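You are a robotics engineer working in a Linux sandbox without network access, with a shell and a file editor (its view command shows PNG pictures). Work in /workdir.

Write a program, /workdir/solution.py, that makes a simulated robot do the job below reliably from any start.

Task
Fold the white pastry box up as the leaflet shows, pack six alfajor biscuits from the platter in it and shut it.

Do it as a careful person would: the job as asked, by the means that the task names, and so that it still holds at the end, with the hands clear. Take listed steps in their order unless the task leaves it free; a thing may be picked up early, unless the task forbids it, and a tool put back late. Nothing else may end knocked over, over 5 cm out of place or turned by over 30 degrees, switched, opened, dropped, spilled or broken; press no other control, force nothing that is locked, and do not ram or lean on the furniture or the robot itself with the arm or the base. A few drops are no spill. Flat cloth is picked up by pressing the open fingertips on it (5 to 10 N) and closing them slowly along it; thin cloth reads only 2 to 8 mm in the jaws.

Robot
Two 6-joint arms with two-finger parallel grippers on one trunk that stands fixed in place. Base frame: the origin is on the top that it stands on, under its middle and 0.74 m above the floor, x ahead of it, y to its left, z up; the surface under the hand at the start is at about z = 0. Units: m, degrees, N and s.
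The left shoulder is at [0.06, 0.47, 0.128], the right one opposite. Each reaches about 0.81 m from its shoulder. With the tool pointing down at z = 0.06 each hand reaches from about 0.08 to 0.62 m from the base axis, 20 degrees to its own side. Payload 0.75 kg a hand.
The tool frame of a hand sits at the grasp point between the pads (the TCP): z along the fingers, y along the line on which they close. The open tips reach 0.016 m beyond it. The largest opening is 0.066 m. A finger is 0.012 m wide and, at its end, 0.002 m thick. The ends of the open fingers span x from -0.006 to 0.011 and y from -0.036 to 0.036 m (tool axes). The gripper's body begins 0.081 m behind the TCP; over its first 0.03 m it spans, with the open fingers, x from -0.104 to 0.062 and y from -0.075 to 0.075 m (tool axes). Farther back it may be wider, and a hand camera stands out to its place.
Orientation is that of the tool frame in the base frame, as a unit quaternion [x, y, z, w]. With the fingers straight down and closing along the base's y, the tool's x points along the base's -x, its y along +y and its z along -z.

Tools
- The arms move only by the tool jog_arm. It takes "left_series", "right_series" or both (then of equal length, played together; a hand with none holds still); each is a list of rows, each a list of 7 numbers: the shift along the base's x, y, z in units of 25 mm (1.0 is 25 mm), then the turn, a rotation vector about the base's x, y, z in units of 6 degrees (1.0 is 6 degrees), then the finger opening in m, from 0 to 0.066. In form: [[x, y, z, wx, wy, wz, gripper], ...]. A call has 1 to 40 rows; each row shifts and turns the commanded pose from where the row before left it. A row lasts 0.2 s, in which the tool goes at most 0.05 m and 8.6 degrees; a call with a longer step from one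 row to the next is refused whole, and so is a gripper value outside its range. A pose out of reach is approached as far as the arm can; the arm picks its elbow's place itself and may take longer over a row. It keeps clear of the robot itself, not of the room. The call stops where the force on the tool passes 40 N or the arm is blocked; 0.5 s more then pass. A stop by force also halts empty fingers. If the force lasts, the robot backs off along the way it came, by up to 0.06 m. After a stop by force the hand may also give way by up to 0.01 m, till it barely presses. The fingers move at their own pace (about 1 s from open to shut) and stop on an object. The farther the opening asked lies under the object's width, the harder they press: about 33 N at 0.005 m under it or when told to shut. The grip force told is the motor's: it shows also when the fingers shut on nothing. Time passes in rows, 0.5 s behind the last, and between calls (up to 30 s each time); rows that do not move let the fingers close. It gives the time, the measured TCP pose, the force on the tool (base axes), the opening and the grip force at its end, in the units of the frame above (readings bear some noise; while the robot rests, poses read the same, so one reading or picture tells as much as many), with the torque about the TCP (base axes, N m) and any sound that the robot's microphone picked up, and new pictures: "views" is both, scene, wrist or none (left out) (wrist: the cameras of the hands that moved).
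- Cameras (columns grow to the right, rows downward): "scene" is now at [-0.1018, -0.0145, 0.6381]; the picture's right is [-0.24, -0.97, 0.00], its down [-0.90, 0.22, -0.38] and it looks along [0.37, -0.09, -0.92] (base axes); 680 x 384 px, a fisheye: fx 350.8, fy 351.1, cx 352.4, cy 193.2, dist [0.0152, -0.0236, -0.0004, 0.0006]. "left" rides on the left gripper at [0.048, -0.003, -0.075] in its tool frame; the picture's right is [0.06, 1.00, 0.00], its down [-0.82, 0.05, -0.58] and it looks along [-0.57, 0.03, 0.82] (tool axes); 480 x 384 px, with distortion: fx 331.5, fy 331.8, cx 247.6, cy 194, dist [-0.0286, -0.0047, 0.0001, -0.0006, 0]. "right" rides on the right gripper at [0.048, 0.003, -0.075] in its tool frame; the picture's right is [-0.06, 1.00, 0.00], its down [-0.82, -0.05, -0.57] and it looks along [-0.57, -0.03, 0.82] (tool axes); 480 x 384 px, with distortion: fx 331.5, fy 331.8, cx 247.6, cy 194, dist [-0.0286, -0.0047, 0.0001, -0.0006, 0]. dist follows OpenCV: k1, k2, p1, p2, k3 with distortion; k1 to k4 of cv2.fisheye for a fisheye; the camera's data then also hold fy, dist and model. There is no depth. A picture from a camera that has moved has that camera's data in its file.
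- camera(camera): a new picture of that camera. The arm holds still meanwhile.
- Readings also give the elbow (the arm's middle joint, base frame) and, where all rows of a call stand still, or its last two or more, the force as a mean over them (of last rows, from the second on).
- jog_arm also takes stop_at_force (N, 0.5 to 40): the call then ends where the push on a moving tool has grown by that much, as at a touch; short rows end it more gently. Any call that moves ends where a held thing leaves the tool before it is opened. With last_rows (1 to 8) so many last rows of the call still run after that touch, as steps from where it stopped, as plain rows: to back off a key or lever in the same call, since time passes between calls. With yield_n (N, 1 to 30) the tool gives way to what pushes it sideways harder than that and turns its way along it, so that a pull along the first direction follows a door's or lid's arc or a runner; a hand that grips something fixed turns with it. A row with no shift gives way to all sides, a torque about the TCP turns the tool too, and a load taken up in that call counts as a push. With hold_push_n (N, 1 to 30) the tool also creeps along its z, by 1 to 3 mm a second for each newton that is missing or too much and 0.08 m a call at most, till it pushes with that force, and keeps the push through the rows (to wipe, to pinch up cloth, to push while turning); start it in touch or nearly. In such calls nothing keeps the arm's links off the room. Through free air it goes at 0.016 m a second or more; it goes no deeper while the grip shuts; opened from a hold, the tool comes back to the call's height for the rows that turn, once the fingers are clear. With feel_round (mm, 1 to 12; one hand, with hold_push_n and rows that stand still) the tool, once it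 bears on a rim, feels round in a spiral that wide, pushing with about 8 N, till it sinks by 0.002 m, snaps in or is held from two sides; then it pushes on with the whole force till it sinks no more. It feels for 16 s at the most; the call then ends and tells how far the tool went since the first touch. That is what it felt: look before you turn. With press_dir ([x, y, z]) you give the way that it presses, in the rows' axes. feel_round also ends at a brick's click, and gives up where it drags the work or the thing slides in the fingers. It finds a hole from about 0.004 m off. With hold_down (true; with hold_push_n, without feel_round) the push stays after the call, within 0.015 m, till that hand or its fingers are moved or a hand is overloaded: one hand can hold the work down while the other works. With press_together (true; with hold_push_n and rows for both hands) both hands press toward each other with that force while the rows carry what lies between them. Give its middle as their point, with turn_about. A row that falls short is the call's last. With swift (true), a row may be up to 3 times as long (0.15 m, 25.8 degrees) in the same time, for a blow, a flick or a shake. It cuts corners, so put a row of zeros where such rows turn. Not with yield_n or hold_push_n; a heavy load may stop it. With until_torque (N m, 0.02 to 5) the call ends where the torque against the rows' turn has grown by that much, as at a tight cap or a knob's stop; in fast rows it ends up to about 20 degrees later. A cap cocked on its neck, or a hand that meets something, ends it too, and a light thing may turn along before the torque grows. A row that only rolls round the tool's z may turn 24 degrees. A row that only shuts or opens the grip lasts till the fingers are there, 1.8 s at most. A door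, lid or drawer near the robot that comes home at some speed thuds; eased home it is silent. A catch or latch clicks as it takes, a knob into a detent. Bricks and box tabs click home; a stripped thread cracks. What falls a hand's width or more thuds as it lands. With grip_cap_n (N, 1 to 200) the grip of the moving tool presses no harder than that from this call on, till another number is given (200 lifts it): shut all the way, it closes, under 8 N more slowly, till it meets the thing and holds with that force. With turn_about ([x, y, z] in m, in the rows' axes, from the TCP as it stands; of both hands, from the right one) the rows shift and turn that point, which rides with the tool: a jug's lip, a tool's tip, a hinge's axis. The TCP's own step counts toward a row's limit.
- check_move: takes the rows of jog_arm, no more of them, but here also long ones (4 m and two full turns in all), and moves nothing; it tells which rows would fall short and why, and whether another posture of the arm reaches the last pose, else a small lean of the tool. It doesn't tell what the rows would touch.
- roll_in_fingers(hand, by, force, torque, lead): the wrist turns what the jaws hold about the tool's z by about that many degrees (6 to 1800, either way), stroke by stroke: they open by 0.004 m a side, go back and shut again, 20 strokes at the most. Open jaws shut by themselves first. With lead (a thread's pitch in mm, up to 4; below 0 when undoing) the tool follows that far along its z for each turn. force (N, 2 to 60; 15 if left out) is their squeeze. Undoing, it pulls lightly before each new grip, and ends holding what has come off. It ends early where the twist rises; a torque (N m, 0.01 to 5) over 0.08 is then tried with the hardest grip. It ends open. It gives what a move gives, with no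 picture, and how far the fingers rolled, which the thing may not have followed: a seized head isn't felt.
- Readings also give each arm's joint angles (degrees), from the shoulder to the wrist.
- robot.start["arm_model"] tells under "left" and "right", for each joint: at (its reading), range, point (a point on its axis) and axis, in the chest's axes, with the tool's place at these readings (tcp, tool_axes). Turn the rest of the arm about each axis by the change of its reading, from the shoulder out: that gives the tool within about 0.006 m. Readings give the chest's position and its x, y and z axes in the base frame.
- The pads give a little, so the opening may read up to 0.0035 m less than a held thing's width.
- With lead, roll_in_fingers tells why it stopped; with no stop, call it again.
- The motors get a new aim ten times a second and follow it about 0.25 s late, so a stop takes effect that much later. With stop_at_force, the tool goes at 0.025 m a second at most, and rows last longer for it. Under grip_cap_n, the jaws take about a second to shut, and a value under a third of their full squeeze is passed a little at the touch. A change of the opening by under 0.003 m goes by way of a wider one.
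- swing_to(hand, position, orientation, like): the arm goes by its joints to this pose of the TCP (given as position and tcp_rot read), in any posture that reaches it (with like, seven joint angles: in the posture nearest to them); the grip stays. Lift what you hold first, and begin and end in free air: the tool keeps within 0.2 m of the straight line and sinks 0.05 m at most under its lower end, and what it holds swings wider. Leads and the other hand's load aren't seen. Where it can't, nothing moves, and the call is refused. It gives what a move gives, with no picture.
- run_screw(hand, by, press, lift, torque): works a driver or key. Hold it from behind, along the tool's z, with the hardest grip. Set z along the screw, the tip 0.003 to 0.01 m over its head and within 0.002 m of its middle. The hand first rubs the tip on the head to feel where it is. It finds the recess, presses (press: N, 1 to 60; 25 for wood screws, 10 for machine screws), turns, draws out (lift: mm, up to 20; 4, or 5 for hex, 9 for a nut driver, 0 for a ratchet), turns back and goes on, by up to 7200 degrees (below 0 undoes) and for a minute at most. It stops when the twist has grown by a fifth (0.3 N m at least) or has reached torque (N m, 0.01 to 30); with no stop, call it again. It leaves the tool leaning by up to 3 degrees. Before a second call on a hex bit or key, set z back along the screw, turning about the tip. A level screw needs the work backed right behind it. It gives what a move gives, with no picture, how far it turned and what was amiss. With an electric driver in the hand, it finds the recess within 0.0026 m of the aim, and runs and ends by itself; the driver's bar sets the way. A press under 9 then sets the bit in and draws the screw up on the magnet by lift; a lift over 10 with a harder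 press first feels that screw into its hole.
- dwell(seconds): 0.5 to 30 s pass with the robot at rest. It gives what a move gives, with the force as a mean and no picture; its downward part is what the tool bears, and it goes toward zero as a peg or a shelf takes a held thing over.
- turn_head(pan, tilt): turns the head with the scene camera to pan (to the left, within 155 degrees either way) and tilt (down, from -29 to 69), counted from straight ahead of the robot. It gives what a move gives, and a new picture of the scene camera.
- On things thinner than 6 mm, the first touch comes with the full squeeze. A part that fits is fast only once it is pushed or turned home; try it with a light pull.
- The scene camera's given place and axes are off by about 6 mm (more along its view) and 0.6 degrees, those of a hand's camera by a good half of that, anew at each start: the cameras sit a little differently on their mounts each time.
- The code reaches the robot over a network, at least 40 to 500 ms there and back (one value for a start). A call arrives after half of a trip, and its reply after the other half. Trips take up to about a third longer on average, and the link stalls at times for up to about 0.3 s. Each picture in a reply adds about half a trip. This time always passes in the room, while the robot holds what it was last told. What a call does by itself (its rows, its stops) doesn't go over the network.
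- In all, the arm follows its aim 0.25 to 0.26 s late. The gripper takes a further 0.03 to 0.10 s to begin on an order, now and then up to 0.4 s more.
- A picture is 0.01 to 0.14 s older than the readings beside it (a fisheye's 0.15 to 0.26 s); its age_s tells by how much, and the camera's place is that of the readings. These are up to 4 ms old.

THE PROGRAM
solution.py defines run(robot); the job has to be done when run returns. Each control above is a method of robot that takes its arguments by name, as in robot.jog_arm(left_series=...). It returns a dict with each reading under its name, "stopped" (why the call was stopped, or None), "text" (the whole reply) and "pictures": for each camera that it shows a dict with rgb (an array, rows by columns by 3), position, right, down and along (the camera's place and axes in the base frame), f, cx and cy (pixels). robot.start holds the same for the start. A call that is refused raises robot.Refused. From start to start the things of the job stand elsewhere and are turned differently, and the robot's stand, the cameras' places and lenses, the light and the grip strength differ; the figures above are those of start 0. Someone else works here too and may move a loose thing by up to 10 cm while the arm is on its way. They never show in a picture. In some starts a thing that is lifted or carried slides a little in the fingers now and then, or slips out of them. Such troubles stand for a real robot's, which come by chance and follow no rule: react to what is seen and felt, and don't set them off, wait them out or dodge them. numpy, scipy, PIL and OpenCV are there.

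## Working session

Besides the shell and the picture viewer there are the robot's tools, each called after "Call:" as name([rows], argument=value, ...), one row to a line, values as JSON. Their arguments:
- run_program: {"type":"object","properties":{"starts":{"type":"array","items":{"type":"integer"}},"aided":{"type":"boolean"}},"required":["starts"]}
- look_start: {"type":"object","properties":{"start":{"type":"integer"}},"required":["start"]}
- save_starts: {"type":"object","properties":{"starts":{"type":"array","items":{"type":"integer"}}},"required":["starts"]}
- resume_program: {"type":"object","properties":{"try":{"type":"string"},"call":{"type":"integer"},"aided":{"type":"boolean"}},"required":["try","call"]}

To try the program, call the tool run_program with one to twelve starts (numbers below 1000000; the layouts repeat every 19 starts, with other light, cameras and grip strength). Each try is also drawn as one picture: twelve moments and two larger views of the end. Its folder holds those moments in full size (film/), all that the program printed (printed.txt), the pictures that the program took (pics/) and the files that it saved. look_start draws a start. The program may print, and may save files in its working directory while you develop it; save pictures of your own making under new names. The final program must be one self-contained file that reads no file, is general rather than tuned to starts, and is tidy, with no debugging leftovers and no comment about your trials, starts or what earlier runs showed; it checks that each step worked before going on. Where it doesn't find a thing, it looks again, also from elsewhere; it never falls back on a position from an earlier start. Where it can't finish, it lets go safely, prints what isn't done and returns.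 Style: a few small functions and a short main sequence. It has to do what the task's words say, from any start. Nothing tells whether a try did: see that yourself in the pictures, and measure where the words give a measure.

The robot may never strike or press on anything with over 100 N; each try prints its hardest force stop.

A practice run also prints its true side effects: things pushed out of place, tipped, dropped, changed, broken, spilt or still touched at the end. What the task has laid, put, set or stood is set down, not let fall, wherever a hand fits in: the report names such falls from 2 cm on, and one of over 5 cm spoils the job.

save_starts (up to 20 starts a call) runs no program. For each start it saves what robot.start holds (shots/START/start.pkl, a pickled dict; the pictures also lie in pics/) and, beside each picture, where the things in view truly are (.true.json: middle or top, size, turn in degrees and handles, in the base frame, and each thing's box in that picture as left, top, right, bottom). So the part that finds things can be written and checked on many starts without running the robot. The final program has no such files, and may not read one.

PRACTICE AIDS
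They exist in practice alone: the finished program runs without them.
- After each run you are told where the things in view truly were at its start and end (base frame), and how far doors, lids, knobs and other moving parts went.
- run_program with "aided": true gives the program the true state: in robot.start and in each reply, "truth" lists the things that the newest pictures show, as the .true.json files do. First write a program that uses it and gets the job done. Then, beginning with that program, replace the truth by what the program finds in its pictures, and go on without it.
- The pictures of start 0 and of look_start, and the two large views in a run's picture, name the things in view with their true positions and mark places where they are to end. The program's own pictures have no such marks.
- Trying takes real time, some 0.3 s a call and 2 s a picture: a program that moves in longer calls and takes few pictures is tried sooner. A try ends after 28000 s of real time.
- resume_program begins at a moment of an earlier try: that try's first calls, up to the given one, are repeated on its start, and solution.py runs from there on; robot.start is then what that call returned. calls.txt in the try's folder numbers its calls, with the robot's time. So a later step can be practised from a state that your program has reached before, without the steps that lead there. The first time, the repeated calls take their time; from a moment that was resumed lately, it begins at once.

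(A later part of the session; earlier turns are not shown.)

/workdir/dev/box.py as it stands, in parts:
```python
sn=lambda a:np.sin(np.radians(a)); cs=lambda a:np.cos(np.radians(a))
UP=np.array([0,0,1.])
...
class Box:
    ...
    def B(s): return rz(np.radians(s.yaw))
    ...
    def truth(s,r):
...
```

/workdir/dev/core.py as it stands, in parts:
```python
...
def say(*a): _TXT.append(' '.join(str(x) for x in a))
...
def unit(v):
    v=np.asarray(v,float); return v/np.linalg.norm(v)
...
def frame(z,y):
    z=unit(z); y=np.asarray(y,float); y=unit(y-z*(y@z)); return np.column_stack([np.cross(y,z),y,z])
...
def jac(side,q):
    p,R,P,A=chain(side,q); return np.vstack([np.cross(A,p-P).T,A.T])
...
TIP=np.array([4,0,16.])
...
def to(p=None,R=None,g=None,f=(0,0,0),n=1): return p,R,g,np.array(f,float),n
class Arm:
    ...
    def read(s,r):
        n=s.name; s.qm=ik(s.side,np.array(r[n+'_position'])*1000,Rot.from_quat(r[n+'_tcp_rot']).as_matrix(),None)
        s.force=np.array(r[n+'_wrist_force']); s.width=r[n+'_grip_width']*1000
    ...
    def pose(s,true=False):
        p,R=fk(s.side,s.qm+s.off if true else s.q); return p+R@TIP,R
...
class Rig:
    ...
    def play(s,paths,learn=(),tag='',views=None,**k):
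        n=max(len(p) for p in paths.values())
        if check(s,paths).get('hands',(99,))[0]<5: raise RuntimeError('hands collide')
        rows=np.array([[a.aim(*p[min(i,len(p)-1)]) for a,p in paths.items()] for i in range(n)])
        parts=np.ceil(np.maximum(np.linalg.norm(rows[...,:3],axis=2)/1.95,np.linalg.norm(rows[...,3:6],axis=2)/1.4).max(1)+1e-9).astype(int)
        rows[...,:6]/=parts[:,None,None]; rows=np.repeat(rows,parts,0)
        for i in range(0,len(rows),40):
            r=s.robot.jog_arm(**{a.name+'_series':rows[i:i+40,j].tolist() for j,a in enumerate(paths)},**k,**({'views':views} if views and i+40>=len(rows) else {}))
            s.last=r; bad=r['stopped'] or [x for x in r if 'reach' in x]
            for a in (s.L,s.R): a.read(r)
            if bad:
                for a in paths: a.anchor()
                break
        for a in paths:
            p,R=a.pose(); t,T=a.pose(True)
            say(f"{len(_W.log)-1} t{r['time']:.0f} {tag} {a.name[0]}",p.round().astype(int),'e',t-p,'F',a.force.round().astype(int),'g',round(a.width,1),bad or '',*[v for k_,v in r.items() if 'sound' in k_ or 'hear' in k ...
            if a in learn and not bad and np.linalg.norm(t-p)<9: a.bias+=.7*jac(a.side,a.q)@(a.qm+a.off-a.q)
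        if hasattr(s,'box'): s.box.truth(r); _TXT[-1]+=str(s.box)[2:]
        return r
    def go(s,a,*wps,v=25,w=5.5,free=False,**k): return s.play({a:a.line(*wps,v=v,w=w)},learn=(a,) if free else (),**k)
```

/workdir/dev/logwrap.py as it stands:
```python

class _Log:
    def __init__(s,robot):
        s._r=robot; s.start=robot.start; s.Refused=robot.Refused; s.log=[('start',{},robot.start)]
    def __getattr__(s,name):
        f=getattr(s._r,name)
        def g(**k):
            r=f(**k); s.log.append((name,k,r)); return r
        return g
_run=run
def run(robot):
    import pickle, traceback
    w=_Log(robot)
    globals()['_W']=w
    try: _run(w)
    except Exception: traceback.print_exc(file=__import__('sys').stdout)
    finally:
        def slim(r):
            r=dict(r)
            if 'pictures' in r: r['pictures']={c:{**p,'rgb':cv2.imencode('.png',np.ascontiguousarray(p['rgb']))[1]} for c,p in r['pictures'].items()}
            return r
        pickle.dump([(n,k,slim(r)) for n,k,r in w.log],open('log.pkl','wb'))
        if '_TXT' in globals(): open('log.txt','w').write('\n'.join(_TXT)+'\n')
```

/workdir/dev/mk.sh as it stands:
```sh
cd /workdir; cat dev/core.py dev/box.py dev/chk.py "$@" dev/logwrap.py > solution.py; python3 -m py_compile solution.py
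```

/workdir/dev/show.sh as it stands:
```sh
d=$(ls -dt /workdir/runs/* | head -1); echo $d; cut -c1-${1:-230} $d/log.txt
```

```bash
cd /workdir; python3 - <<'E'
s=open('dev/core.py').read()
s=s.replace("""            if a in learn and not bad and np.linalg.norm(t-p)<9: a.bias+=.7*jac(a.side,a.q)@(a.qm+a.off-a.q)
""","""            if a in learn and not bad:
                if np.linalg.norm(t-p)<9: a.bias+=.7*jac(a.side,a.q)@(a.qm+a.off-a.q)
                else: a.cmd_pose=a.cmd_pose[0]+t-T@TIP-p+R@TIP,T@R.T@a.cmd_pose[1]
""")
open('dev/core.py','w').write(s)
E
cat > dev/ops.py <<'E'
FLIP=np.diag([-1,-1,1])
class Job(Rig):
    def ori(s,d,tilt,y,lump):
        "tool leaning by tilt, pointing along d (box axes), closing along y, camera lump toward lump"
        T=frame(unit([*d,0])*sn(tilt)-UP*cs(tilt),[*y,0])
        return s.box.B@(T if T[:,0]@[*lump,0]<0 else T@FLIP)
    def way(s,a): return 1 if a is s.F else -1
    def hold(s,a,x,y,force=22,lean=25,g=40):
        W=s.box.W; H=s.ori((0,s.way(a)),lean,(1,0),(0,s.way(a)))
        s.go(a,to(W(x,y,85),H,g),to(W(x,y,10),n=4),free=True); s.go(a,to(W(x,y,3),n=2),to(f=(0,0,-force)),tag='hold')
    def up(s,a,z=90):
        p=a.pose()[0]; s.go(a,*([to(n=2)] if a.f.any() else []),to([p[0],p[1],max(z,p[2])]),free=True)
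    def away(s,a):
        s.up(a); s.go(a,to(s.box.W(0,-210*s.way(a),120),s.ori((0,s.way(a)),20,(1,0),(0,s.way(a))),40),free=True)
    def outer(s,T,d):
        "offset from the outer fingertip to the middle of the open fingers"
        return T[:,1]*np.sign(T[:,1]@s.box.B@[*d,0])*33
    def peel(s,a,hinge,d,L,P,M,lump,top=55,tilt=12):
        W=s.box.W; T=s.ori(d,tilt,d,lump); o=s.outer(T,d); D=s.box.B@[*d,0]
        F=lambda r,z:W(*hinge,z)-D*r+o
        s.go(a,to(F(L+7,80),T,66),to(F(L+7,7),n=4),free=True)
        s.go(a,to(F(L+5,0),f=-3*UP,n=2),to(F(L,0),f=-3*UP,n=2),to(f=D*P-UP*3,n=2),tag=f'push {P}')
        s.go(a,*[to(F(L*cs(b),L*sn(b)),f=D*(P*cs(b)+M*sn(b))+UP*(M*cs(b)-P*sn(b))) for b in np.linspace(0,top,7)[1:]],tag='peel')
        s.go(a,to(n=2),to(F(L+10,L*sn(top))),tag='rel')
    def fold(s,a,hinge,d,L,T,tops,F=4,r=38,z0=6,wait=0):
        W=s.box.W; D=s.box.B@[*d,0]
        arc=lambda b,r=r,o=3.5:W(*hinge,1.5+r*sn(b)-o*cs(b))-D*(r*cs(b)+o*sn(b))
        push=lambda b:to(arc(b),f=F*(D*sn(b)+UP*cs(b)))
        s.go(a,to(W(*hinge,75)-D*(L+14),T,0),to(W(*hinge,z0)-D*(L+14),n=4),free=True,tag='behind')
        s.go(a,to(W(*hinge,z0)-D*(L-4)),*[push(b) for b in range(20,91,10)],tag='90')
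        for top in tops:
            s.go(a,*[push(b) for b in np.linspace(90,top,6)[1:]],tag=f'{top}')
            if wait: s.robot.dwell(seconds=wait); wait=0
            s.go(a,*[to(arc(b,o=6)) for b in np.linspace(top,45,6)[1:]],tag='back')
        s.up(a)
def setup(robot):
    G=Job(robot); L,R=G.L,G.R; X=G.box=Box(); G.F,G.K=L,R
    R.off=np.radians([-0.67,-0.25,0.56,0.89,0.02,2.36]); L.off=np.radians([0.24,-0.19,-0.36,-1.17,0.41,-1.66])
    for a in (L,R): a.q=a.qm+a.off
    X.truth(robot.turn_head(pan=-20,tilt=66))
    return G,X,X.W,L,R
E
cat > dev/e6.py <<'E'
def run(robot):
    G,X,W,F,K=setup(robot)
    G.away(F); G.away(K)
    for s,n in ((-1,'left'),(1,'right')):
        G.hold(F,55*s,-30)
        for P in (6,9,12):
            G.peel(K,(115*s,63.2),(0,-1),58.8,P,1.5,(-1,0))
            if X.ang[n+' back ear']>10: break
        T=G.ori((0,-1),50,(0,1),(-1,0)); o=G.outer(T,(0,-1)); D=X.B@[0,-1,0]; I=X.B@[-s,0,0]
        G.go(K,to(W(128*s,135,50)+o,T),to(W(128*s,130,6)+o,n=2),free=True)
        G.go(K,to(W(128*s,120,1.5)+o,n=2),to(W(128*s,75,1.5)+o,f=-2*UP,n=4),tag='funnel')
        G.go(K,to(W(128*s,60,1.5)+o,f=-2*UP+3*D,n=3),tag='under')
        G.go(K,to(W(128*s,48,1.5)+o,f=6*D,n=3),tag='under')
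        G.go(K,to(W(126*s,48,18)+o,f=4*D+4*UP+2*I,n=3),tag='raise',views='wrist')
        G.go(K,to(W(135*s,48,6)+o,n=2),to(W(165*s,60,8)+o),to(W(165*s,60,80)+o),tag='out')
        G.away(F); G.hold(F,-35*s,-30)
        if X.ang[n+' side']>5: G.fold(K,(89*s,20),(-s,0),50.4,G.ori((-s,0),20,(1,0),(0,-1)),(135,135,135,145,152) if s<0 else (135,),wait=25 if s<0 else 0)
        G.away(F); G.away(K)
        X.truth(robot.camera(camera='scene')); say(X)
E
bash dev/mk.sh dev/ops.py dev/e6.py
```

```text
(no output)
```

Call:
run_program(starts=[12], aided=true)

```text
start 12: the program ran to its end; ended at 157 s after 57 calls; force stops 1, the hardest at 40 N; side effects: wj box is still touched; wj box right side is still touched; wj box right back ear is still touched; picture: runs/017_start12/film.png
truly, at the start (base frame, m): white pastry box middle [0.25, -0.077, 0.002], turned 174.0 degrees; alfajor biscuit middle [0.224, 0.169, 0.017], turned 106.0 degrees; white pastry box inside top [0.25, -0.078, 0.003], turned 174.0 degrees; alfajor biscuit middle [0.141, 0.234, 0.017], turned -104.0 degrees; alfajor biscuit middle [0.149, 0.161, 0.017], turned -154.0 degrees; alfajor biscuit middle [0.298, 0.177, 0.017], turned 6.0 degrees; alfajor biscuit middle [0.291, 0.25, 0.017], turned 56.0 degrees; alfajor biscuit middle [0.216, 0.242, 0.017], turned 156.0 degrees; white pastry box left lid wing middle [0.334, -0.268, 0.002], turned to 0.0 degrees (shut 90.0, open 0.0); white pastry box lid flap middle [0.223, -0.336, 0.002], turned to 0.0 degrees (shut 90.0, open 0.0); white pastry box lid middle [0.232, -0.254, 0.002], turned to -0.0 degrees (shut 90.0, open 0.0); platter middle [0.22, 0.206, 0.006], turned 96.0 degrees; white pastry box left back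 ear middle [0.354, -0.179, 0.002], turned to 0.0 degrees (shut 90.0, open 0.0); white pastry box back wall middle [0.241, -0.168, 0.002], turned to -0.0 degrees (shut 90.0, open 0.0); white pastry box right lid wing middle [0.129, -0.246, 0.002], turned to 0.0 degrees (shut 90.0, open 0.0); white pastry box left side middle [0.364, -0.089, 0.002], turned to -0.0 degrees (shut 90.0, open 0.0)
truly, at the end (base frame, m): white pastry box middle [0.239, -0.082, 0.003], turned 158.0 degrees; alfajor biscuit middle [0.224, 0.169, 0.017], turned 106.0 degrees; white pastry box inside top [0.238, -0.083, 0.004], turned 158.0 degrees; alfajor biscuit middle [0.141, 0.234, 0.017], turned -104.0 degrees; alfajor biscuit middle [0.149, 0.161, 0.017], turned -154.0 degrees; alfajor biscuit middle [0.298, 0.177, 0.017], turned 6.0 degrees; alfajor biscuit middle [0.291, 0.25, 0.017], turned 56.0 degrees; alfajor biscuit middle [0.216, 0.242, 0.017], turned 156.0 degrees; white pastry box right back ear middle [0.119, -0.111, 0.039], turned to 67.5 degrees (shut 90.0, open 0.0); white pastry box right side middle [0.136, -0.039, 0.014], turned to 27.0 degrees (shut 90.0, open 0.0); white pastry box front wall middle [0.274, 0.003, 0.002], turned to 1.6 degrees (shut 90.0, open 0.0); white pastry box left side middle [0.327, -0.117, 0.027], turned to 75.2 degrees (shut 90.0, open 0.0); white pastry box left front ear middle [0.363, -0.032, 0.025], turned to -1.0 degrees (shut 90.0, open 0.0); white pastry box wall top middle [0.285, 0.03, 0.002], turned to 1.3 degrees (shut 90.0, open 0.0); white pastry box inner wall middle [0.295, 0.055, 0.003], turned to 0.2 degrees (shut 90.0, open 0.0); white pastry box back wall middle [0.204, -0.166, 0.004], turned to -0.8 degrees (shut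 90.0, open 0.0)
truly, parts that move: white pastry box left lid wing turns from 90 (shut) to 0 (open) degrees: 0 at the start, 0 to 0.1 on the way, 0.1 at the end; white pastry box lid flap turns from 90 (shut) to 0 (open) degrees: 0 at the start, 0 to 0 on the way, -0 at the end; white pastry box lid turns from 90 (shut) to 0 (open) degrees: -0 at the start, -0 to -0 on the way, 0 at the end; white pastry box left back ear turns from 90 (shut) to 0 (open) degrees: 0 at the start, -2.8 to 56.8 on the way, 6.8 at the end; white pastry box back wall turns from 90 (shut) to 0 (open) degrees: -0 at the start, -1.9 to 0.1 on the way, -0.8 at the end; white pastry box right lid wing turns from 90 (shut) to 0 (open) degrees: 0 at the start, 0 to 0.2 on the way, 0.2 at the end; white pastry box left side turns from 90 (shut) to 0 (open) degrees: -0 at the start, -0 to 136.8 on the way, 75.2 at the end; white pastry box inner wall turns from 90 (shut) to 0 (open) degrees: -0 at the start, -0 to 0.2 on the way, 0.2 at the end
Traceback (most recent call last):
  File "solution.py", line 240, in run
    try: _run(w)
         ~~~~^^^
  File "solution.py", line 223, in run
    if X.ang[n+' side']>5: G.fold(K,(89*s,20),(-s,0),50.4,G.ori((-s,0),20,(1,0),(0,-1)),(135,135,135,145,152) if s<0 else (135,),wait=25 if s<0 else 0)
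                           ~~~~~~^^^^^^^^^^^^^^^^^^^^^^^^^^^^^^^^^^^^^^^^^^^^^^^^^^^^^^^^^^^^^^^^^^^^^^^^^^^^^^^^^^^^^^^^^^^^^^^^^^^^^^^^^^^^^^^^^^^^^^
  File "solution.py", line 195, in fold
    s.go(a,to(W(*hinge,z0)-D*(L-4)),*[push(b) for b in range(20,91,10)],tag='90')
    ~~~~^^^^^^^^^^^^^^^^^^^^^^^^^^^^^^^^^^^^^^^^^^^^^^^^^^^^^^^^^^^^^^^^^^^^^^^^^
  File "solution.py", line 89, in go
    def go(s,a,*wps,v=25,w=5.5,free=False,**k): return s.play({a:a.line(*wps,v=v,w=w)},learn=(a,) if free else (),**k)
                                                       ~~~~~~^^^^^^^^^^^^^^^^^^^^^^^^^^^^^^^^^^^^^^^^^^^^^^^^^^^^^^^^^
  File "solution.py", line 70, in play
    if check(s,paths).get('hands',(99,))[0]<5: raise RuntimeError('hands collide')
                                               ^^^^^^^^^^^^^^^^^^^^^^^^^^^^^^^^^^^
RuntimeError: hands collide
```

```bash
cd /workdir; bash dev/show.sh
```

```text
/workdir/runs/017_start12
2 t3  l [284 436 243] e [-0.1 -0.  -0.1] F [ 1 -1  2] g 66.0  B 250 -77 174.2 
3 t8  l [271 132 120] e [ 0.1  1.2 -2.1] F [-6  7 -3] g 39.7  B 250 -77 174.2 
4 t9  r [ 389 -471  187] e [-0.   0.1 -0.4] F [-1  1 -1] g 66.0  B 250 -77 174.2 
5 t14  r [ 229 -286  120] e [-0.2 -0.9 -0.3] F [7 4 3] g 40.6  B 250 -77 174.1 
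6 t17  l [308 -53  10] e [ 0.1 -0.5 -0.6] F [ 2 -3  3] g 39.7  B 250 -77 174.1 
7 t19 hold l [308 -53   3] e [-0.2 -1.7  3.2] F [ 7 -8 27] g 39.7  B 251 -78 174.2 
8 t24  r [ 355 -186   14] e [-0.7 -0.1 -0.3] F [0 2 3] g 64.5  B 251 -78 174.2 
   !! hands 17@3/6
9 t26 push 6 r [ 356 -179    7] e [-0.5 -0.9 -0.3] F [ -7 -10   8] g 65.4  B 251 -78 174.2 
   !! hands 8@5/6
10 t28 peel r [ 359 -154   55] e [ 0.4 -0.7  0. ] F [ -8 -11   6] g 65.1  B 251 -78 174.3 LBE=56.8
   !! hands 8@0/4
11 t30 rel r [ 355 -189   55] e [ 0.2  0.8 -1.3] F [ 7  7 -1] g 64.5  B 251 -78 174.3 LBE=26.1
12 t33  r [ 367 -199   31] e [-0.2  0.  -1.5] F [ 2 -2  4] g 64.5  B 251 -78 174.3 LBE=26.1
13 t35 funnel r [ 373 -144   27] e [ 1.7 -3.4 -1.4] F [-6 -7  6] g 64.2  B 251 -78 174.3 LBE=29.1
14 t36 under r [ 374 -129   27] e [ 2.4 -4.2 -1.4] F [-10 -13   8] g 64.8  B 251 -78 174.3 LS=5.4 LBE=39.9
15 t38 under r [ 375 -117   27] e [ 4.7 -6.3 -0.9] F [-10 -19   6] g 65.7  B 251 -78 174.4 LS=13.8 LBE=37.5
16 t39 raise r [ 374 -117   43] e [ 1.5 -5.  -7.1] F [  1  -8 -12] g 66.0  B 251 -78 174.7 LS=31.9 LBE=38.8
17 t42 out r [ 412 -132  105] e [ 0.7 -0.3 -1. ] F [ 0  0 -4] g 64.5  B 251 -78 174.8 LS=12.9 LBE=26.5
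18 t44  l [308 -53  90] e [-1.7  0.5 -2.7] F [-1  2 -6] g 39.7  B 250 -76 174.9 LS=12.9 LBE=26.5
19 t47  l [269 133 120] e [ 0.4 -2.9  2.5] F [ 5 -8  0] g 39.7  B 250 -76 174.9 LS=12.9 LBE=26.5
20 t50  l [218 -43  10] e [0.7 1.  0.2] F [ 2 -3  4] g 39.7  B 250 -76 174.8 LS=12.9 LBE=26.5
21 t52 hold l [218 -43   3] e [-0.4  0.1  2.5] F [ 2 -3 30] g 39.4  B 250 -77 174.8 LS=12.9 LBE=26.5
22 t58 behind r [ 401 -110    6] e [ 0.5 -0.8 -1.5] F [2 1 2] g 0.0  B 250 -77 174.9 LS=12.8 LBE=26.5
23 t60 90 r [ 341 -105   40] e [ 1.9 -1.2  2.6] F [12  8  2] g 0.0  B 250 -77 174.8 LS=87.0 LBE=26.5
24 t62 135 r [ 313 -103   31] e [15.4 -2.1 10.6] F [22 10  8] g 0.0  B 250 -77 174.6 tilt2 FW=1.9 LS=106.5 LBE=26.4 RFE=1.9
26 t90 back r [ 367 -108   24] e [ 1.3  1.2 -0.5] F [-10 -10  -1] g 0.0  B 249 -77 174.3 FW=1.1 LS=69.7 LFE=-1.4 LBE=20.2 RFE=1.4
27 t92 135 r [ 311 -104   31] e [12.3 -3.1  6.3] F [18  8  5] g 0.0  B 248 -77 174.2 tilt2 FW=2.2 LS=113.9 LFE=-1.9 LBE=20.4 RFE=2.1
28 t94 back r [ 366 -109   24] e [ 0.4  0.7 -0.8] F [-9 -9  1] g 0.0  B 248 -77 174.2 FW=1.1 LS=69.7 LFE=-1.4 LBE=20.0 RFE=1.4
29 t96 135 r [ 311 -104   31] e [12.  -3.   6.7] F [19  9  4] g 0.0  B 248 -77 174.2 tilt2 FW=2.3 LS=114.3 LFE=-1.9 LBE=20.3 RFE=2.2
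30 t98 back r [ 366 -109   24] e [-0.8 -0.1 -0.4] F [-9 -8  0] g 0.0  B 248 -77 174.1 FW=1.1 LS=69.7 LFE=-1.4 LBE=20.0 RFE=1.4
31 t100 145 r [ 305 -103   26] e [ 4.8 -0.1  8.5] F [5 2 2] g 0.0  B 248 -77 174.1 FW=0.9 LS=129.5 LFE=-1.3 RFE=1.2
32 t102 back r [ 365 -109   24] e [ 1.   1.4 -0.9] F [-9 -8  1] g 0.0  B 248 -77 174.2 FW=0.9 LS=72.3 LFE=-1.3 LBE=11.7 RFE=1.2
33 t104 152 r [ 302 -103   22] e [ 6.7 -1.4  5.4] F [13  7  5] g 0.0  B 247 -77 174.0 FW=1.0 LS=136.8 LFE=-3.6 LBE=-2.8 RFE=1.4
34 t106 back r [ 365 -109   24] e [-0.3 -0.4 -0.9] F [-8 -8  0] g 0.0  B 247 -77 174.1 FW=0.9 LS=75.7 LFE=-1.1 LBE=6.8 RFE=1.4
35 t108  r [ 365 -109   90] e [ 0.5  0.2 -1.6] F [-1  0 -6] g 0.0  B 247 -77 174.0 FW=0.9 LS=75.6 LFE=-1.1 LBE=6.8 RFE=1.4
36 t110  l [218 -43  90] e [-3.6  0.4 -3. ] F [-1  2 -6] g 39.7  B 248 -76 174.2 FW=0.8 LS=75.6 LFE=-1.1 LBE=6.8 RFE=1.3
37 t113  l [269 133 120] e [ 2.2 -0.5  3.1] F [ 6 -9  0] g 39.7  B 248 -76 174.2 FW=0.8 LS=75.6 LFE=-1.1 LBE=6.8 RFE=1.3
38 t114  r [ 365 -109   90] e [1.2 0.6 2.5] F [ 1  2 -4] g 0.0  B 248 -76 174.2 FW=0.8 LS=75.6 LFE=-1.1 LBE=6.8 RFE=1.3
39 t117  r [ 226 -285  120] e [-0.1  1.2  0.7] F [4 4 2] g 40.3  B 248 -76 174.1 FW=0.8 LS=75.6 LFE=-1.1 LBE=6.8 RFE=1.3
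   B 248 -76 174.1 FW=0.8 LS=75.6 LFE=-1.1 LBE=6.8 RFE=1.3
41 t121  l [196 -40  10] e [0.4 1.5 0.3] F [ 1 -3  3] g 39.7  B 248 -76 174.1 FW=0.8 LS=75.6 LFE=-1.1 LBE=6.8 RFE=1.3
42 t122 hold l [196 -40   3] e [-0.2 -0.5  2.4] F [ 2 -5 26] g 39.4  B 248 -77 174.0 FW=0.8 LS=75.6 LFE=-1.1 LBE=6.8 RFE=1.3
   !! hands 20@19/21
43 t128  r [ 123 -162   14] e [-1.1 -1.7 -0.6] F [2 2 4] g 63.9  B 248 -77 174.0 FW=0.8 LS=75.6 LFE=-1.1 LBE=6.8 RFE=1.3
   !! hands 16@3/6
44 t130 push 6 r [ 124 -154    7] e [-1.  -0.5  0.9] F [  0 -14  12] g 65.1  B 248 -77 174.0 FW=0.8 LS=75.6 LFE=-1.1 LBE=6.8 RFE=1.3
   !! hands 6@5/6
45 t132 peel r [ 127 -130   55] e [-0.5 -0.   0.9] F [ -3 -14   8] g 65.1  B 248 -77 174.0 FW=0.8 LS=75.6 LFE=-1.1 LBE=6.8 RFE=1.3 RBE=56.4
   !! hands 6@0/4
46 t134 rel r [ 123 -164   55] e [-1.2  0.6 -0.9] F [0 8 0] g 63.9  B 248 -77 174.0 FW=0.8 LS=75.6 LFE=-1.1 LBE=6.8 RFE=1.3 RBE=26.0
   !! r jump -62@6/9, r q5 8@5/9
47 t137  r [ 109 -172   31] e [-0.8 -0.2 -1.4] F [0 1 6] g 63.9  B 248 -77 174.0 FW=0.8 LS=75.6 LFE=-1.1 LBE=6.8 RFE=1.3 RBE=26.0
48 t139 funnel r [ 112 -160   27] e [0. 0. 0.] F [ 2  2 -6] g 63.2 stopped in row 5 (right hand): the force on the tool passed its limit at 40 N (the readings are from after the stop); the commanded pose is now the measured one B 
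49 t140 under r [ 117 -102   27] e [-0.5 -1.6  0.9] F [ -2 -19  12] g 66.0  B 247 -78 172.9 FW=0.7 LS=75.6 LFE=-1.1 LBE=6.8 RS=4.5 RFE=1.3 RBE=39.4
50 t142 under r [117 -89  27] e [-0.8  1.2  1.4] F [ -2 -12   3] g 66.0  B 247 -76 169.3 tilt2 FW=2.1 BW=-1.6 LS=75.6 LFE=-1.1 LBE=6.8 RS=7.1 RFE=1.6 RBE=35.6
51 t143 raise r [117 -79  43] e [-0.2 -3.6 -6.5] F [ -1  -9 -16] g 66.0  B 247 -75 168.5 tilt4 FW=2.2 WT=2.0 BW=-1.6 LS=75.6 LFE=-1.1 LBE=6.8 RS=12.9 RFE=1.6 RBE=38.0
   !! r lim4 -1@2/7, r jump -351@2/7, r q5 4@6/7, r lim6 2@6/7
52 t145 out r [101 -74  34] e [0. 0. 0.] F [2 4 0] g 66.0 ['right hand out of reach, approached as far as the arm can'] B 239 -81 160.9 tilt4 FW=2.1 WT=1.8 BW=-1.9 LS=75.6 LFE=-1.1 LBE=6.8 RS=3.9 RFE=1.9 RBE=34.8
53 t147  l [196 -40  90] e [  4.7 -20.5  37.7] F [-1  1 -5] g 39.7  B 240 -83 159.9 tilt3 FW=1.5 WT=1.3 BW=-1.9 LS=75.2 LFE=-1.1 LBE=6.8 RS=1.5 RFE=1.3 RBE=36.8
54 t150  l [312 114 120] e [2.9 2.3 3.4] F [-1 -1 -7] g 39.7  B 240 -83 159.9 tilt3 FW=1.5 WT=1.3 BW=-1.9 LS=75.2 LFE=-1.1 LBE=6.8 RS=1.5 RFE=1.3 RBE=36.6
55 t153  l [283 -67  10] e [1.  1.2 1.4] F [ 3 -3  4] g 39.7  B 240 -83 159.8 tilt3 FW=1.5 WT=1.3 BW=-1.9 LS=75.2 LFE=-1.1 LBE=6.8 RS=1.5 RFE=1.3 RBE=36.6
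56 t155 hold l [283 -67   3] e [ 1.5 -0.4  3.5] F [ 8 -7 31] g 39.7  B 240 -84 159.3 tilt1 FW=2.0 WT=1.3 BW=-1.8 LS=75.2 LFE=-1.0 LBE=6.8 RS=14.7 RFE=1.3 RBE=42.1
   !! r jump -72@2/23, r q5 4@2/23, r pole -25@22/23
57 t157 behind r [ 95 -73  34] e [0. 0. 0.] F [-3 -4 -6] g 53.6 ['right hand out of reach, approached as far as the arm can'] B 239 -82 157.7 tilt1 FW=1.6 WT=1.3 BW=-0.8 LS=75.2 LFE=-1.0 LBE=6.8 RS=26.4 RFE=1.3 RBE=67.1
   !! r jump -24@0/10, r q5 6@0/10, r right back ear 3@1/10, hands 4@8/10
```

```bash
cd /workdir; ls; ls dev; wc -l dev/*.py; cat dev/core.py
```

```text
__pycache__
dev
pics
runs
shots
solution.py
start0
view
C6.pkl
X6.pkl
box.py
chk.py
core.py
core_old.py
dyn.py
dyn2.py
dyn3.py
e1.py
e2.py
e3.py
e4.py
e5.py
e6.py
fing.py
fit0.py
fit1.py
geo.py
kin.py
lib0.py
logwrap.py
mk.sh
ops.py
sheet.py
show.sh
stiff.py
   32 dev/box.py
   44 dev/chk.py
   89 dev/core.py
   91 dev/core_old.py
   13 dev/dyn.py
   40 dev/dyn2.py
   25 dev/dyn3.py
   29 dev/e1.py
   45 dev/e2.py
   38 dev/e3.py
   34 dev/e4.py
   38 dev/e5.py
   19 dev/e6.py
   38 dev/fing.py
   64 dev/fit0.py
   47 dev/fit1.py
   31 dev/geo.py
   25 dev/kin.py
   29 dev/lib0.py
   23 dev/logwrap.py
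   41 dev/ops.py
   18 dev/sheet.py
   20 dev/stiff.py
  873 total
import numpy as np, cv2, time
from scipy.spatial.transform import Rotation as Rot
_TXT=[]
def say(*a): _TXT.append(' '.join(str(x) for x in a))
np.set_printoptions(suppress=True,linewidth=250,precision=1)
def unit(v):
    v=np.asarray(v,float); return v/np.linalg.norm(v)
def rx(a): c,s=np.cos(a),np.sin(a); return np.array([[1,0,0],[0,c,-s],[0,s,c]])
def ry(a): c,s=np.cos(a),np.sin(a); return np.array([[c,0,s],[0,1,0],[-s,0,c]])
def rz(a): c,s=np.cos(a),np.sin(a); return np.array([[c,-s,0],[s,c,0],[0,0,1]])
def frame(z,y):
    z=unit(z); y=np.asarray(y,float); y=unit(y-z*(y@z)); return np.column_stack([np.cross(y,z),y,z])
def rotvec(R): return Rot.from_matrix(R).as_rotvec()
def turn(v): return Rot.from_rotvec(v).as_matrix()
TOOL=np.array([[0,0,1.],[0,1,0],[-1,0,0]])
def chain(side,q):
    "mm"
    s=np.array([60,470.*side,128]); R0=rz(q[0]); R1=R0@ry(q[1]); R2=R1@ry(q[2]); R3=R2@rx(q[3]); R4=R3@ry(q[4]); R5=R4@rx(q[5])
    e=s+R1@[59.55,0,300]; w=e+R2[:,0]*300
    return w+R5[:,0]*200,R5@TOOL,np.array([s,s,e,w,w,w]),np.array([R0[:,2],R0[:,1],R0[:,1],R2[:,0],R3[:,1],R4[:,0]])
def fk(side,q): return chain(side,q)[:2]
def jac(side,q):
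    p,R,P,A=chain(side,q); return np.vstack([np.cross(A,p-P).T,A.T])
def ik(side,p,R,near):
    w=p-200*R[:,2]-[60,470*side,128]; q0=np.arctan2(w[1],w[0]); r=np.hypot(w[0],w[1]); d=np.hypot(r,w[2]); U=np.hypot(59.55,300)
    if d>U+300-4: raise ValueError(f'out of reach {p} {d}')
    q1=np.arctan2(r,w[2])-np.arccos((U*U+d*d-300**2)/(2*U*d))-np.arctan2(59.55,300)
    q2=np.pi/2-np.arccos((U*U+300**2-d*d)/(2*U*300))+np.arctan2(59.55,300)
    M=(rz(q0)@ry(q1+q2)).T@R@TOOL.T
    q=np.array([q0,q1,q2,np.arctan2(M[1,0],-M[2,0]),np.arccos(np.clip(M[0,0],-1,1)),np.arctan2(M[0,1],M[0,2])])
    return q
def sag(side,q):
    p,R,P,A=chain(side,q); t=np.zeros(6)
    for c,m,last in ((P[1]+(P[2]-P[1])*.65,.8,1),(P[2]+(P[3]-P[2])*.53,.65,2),(p+R@[-12,0,-125],.9,5)):
        t[:last+1]+=(A*np.cross(c-P,[0,0,-9.81e-3*m])).sum(1)[:last+1]
    return np.radians(t*[0,.148,.1,0,0,0]),np.radians([.15,.544,.327,.124,.207,.11]+abs(t)*[0,.076,.022,0,0,0])
TIP=np.array([4,0,16.])
GIVE=np.radians([.32,.21,.15,.42,.45,.8])
def to(p=None,R=None,g=None,f=(0,0,0),n=1): return p,R,g,np.array(f,float),n
class Arm:
    def __init__(s,robot,name):
        s.name=name; s.side=1 if name=='left' else -1; s.off=np.zeros(6); s.g=66.
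        s.read(robot.start); s.anchor(); s.cmd_pose=fk(s.side,s.qm-sag(s.side,s.qm)[0])
    def read(s,r):
        n=s.name; s.qm=ik(s.side,np.array(r[n+'_position'])*1000,Rot.from_quat(r[n+'_tcp_rot']).as_matrix(),None)
        s.force=np.array(r[n+'_wrist_force']); s.width=r[n+'_grip_width']*1000
    def anchor(s):
        s.q=s.qm+s.off; s.cmd_pose=fk(s.side,s.qm); s.h=np.zeros(6); s.bias=np.zeros(6); s.f=np.zeros(3)
    def pose(s,true=False):
        p,R=fk(s.side,s.qm+s.off if true else s.q); return p+R@TIP,R
    def aim(s,p,R,g,f):
        q=ik(s.side,p-R@TIP,R,s.q); dr,fr=sag(s.side,q); _,_,P,A=chain(s.side,q)
        load=GIVE*(np.cross(A,p-P)@f)/1000
        s.h=np.clip(s.h-8*(q-s.q),-fr,fr); s.q=q; s.g=g; s.f=f
        a,A=fk(s.side,q-s.off-s.h-dr+load); a=a-s.bias[:3]; A=turn(-s.bias[3:])@A
        row=np.r_[(a-s.cmd_pose[0])/25,np.degrees(rotvec(A@s.cmd_pose[1].T))/6,g/1000]; s.cmd_pose=a,A
        return row
    def line(s,*wps,v=25,w=5.5):
        p0,R0=s.pose(); g0=s.g; f0=s.f; path=[]
        for p,R,g,f,n in wps:
            p,R,g=[b if a is None else a for a,b in zip((p,R,g),(p0,R0,g0))]; p=np.asarray(p,float); rv=rotvec(R@R0.T)
            n=int(np.ceil(max(n,np.linalg.norm(p-p0)/v,np.degrees(np.linalg.norm(rv))/w,np.linalg.norm(f-f0)/8)))
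            path+=[(p0+(p-p0)*t,turn(rv*t)@R0,g0+(g-g0)*t,f0+(f-f0)*t) for t in np.arange(1,n+1)/n]; p0,R0,g0,f0=p,R,g,f
        return path
class Rig:
    def __init__(s,robot):
        s.robot=robot; s.L=Arm(robot,'left'); s.R=Arm(robot,'right'); s.last=robot.start
    def play(s,paths,learn=(),tag='',views=None,**k):
        n=max(len(p) for p in paths.values())
        if check(s,paths).get('hands',(99,))[0]<5: raise RuntimeError('hands collide')
        rows=np.array([[a.aim(*p[min(i,len(p)-1)]) for a,p in paths.items()] for i in range(n)])
        parts=np.ceil(np.maximum(np.linalg.norm(rows[...,:3],axis=2)/1.95,np.linalg.norm(rows[...,3:6],axis=2)/1.4).max(1)+1e-9).astype(int)
        rows[...,:6]/=parts[:,None,None]; rows=np.repeat(rows,parts,0)
        for i in range(0,len(rows),40):
            r=s.robot.jog_arm(**{a.name+'_series':rows[i:i+40,j].tolist() for j,a in enumerate(paths)},**k,**({'views':views} if views and i+40>=len(rows) else {}))
            s.last=r; bad=r['stopped'] or [x for x in r if 'reach' in x]
            for a in (s.L,s.R): a.read(r)
            if bad:
                for a in paths: a.anchor()
                break
        for a in paths:
            p,R=a.pose(); t,T=a.pose(True)
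            say(f"{len(_W.log)-1} t{r['time']:.0f} {tag} {a.name[0]}",p.round().astype(int),'e',t-p,'F',a.force.round().astype(int),'g',round(a.width,1),bad or '',*[v for k_,v in r.items() if 'sound' in k_ or 'hear' in k_])
            if a in learn and not bad:
                if np.linalg.norm(t-p)<9: a.bias+=.7*jac(a.side,a.q)@(a.qm+a.off-a.q)
                else: a.cmd_pose=a.cmd_pose[0]+t-T@TIP-p+R@TIP,T@R.T@a.cmd_pose[1]
        if hasattr(s,'box'): s.box.truth(r); _TXT[-1]+=str(s.box)[2:]
        return r
    def go(s,a,*wps,v=25,w=5.5,free=False,**k): return s.play({a:a.line(*wps,v=v,w=w)},learn=(a,) if free else (),**k)
```

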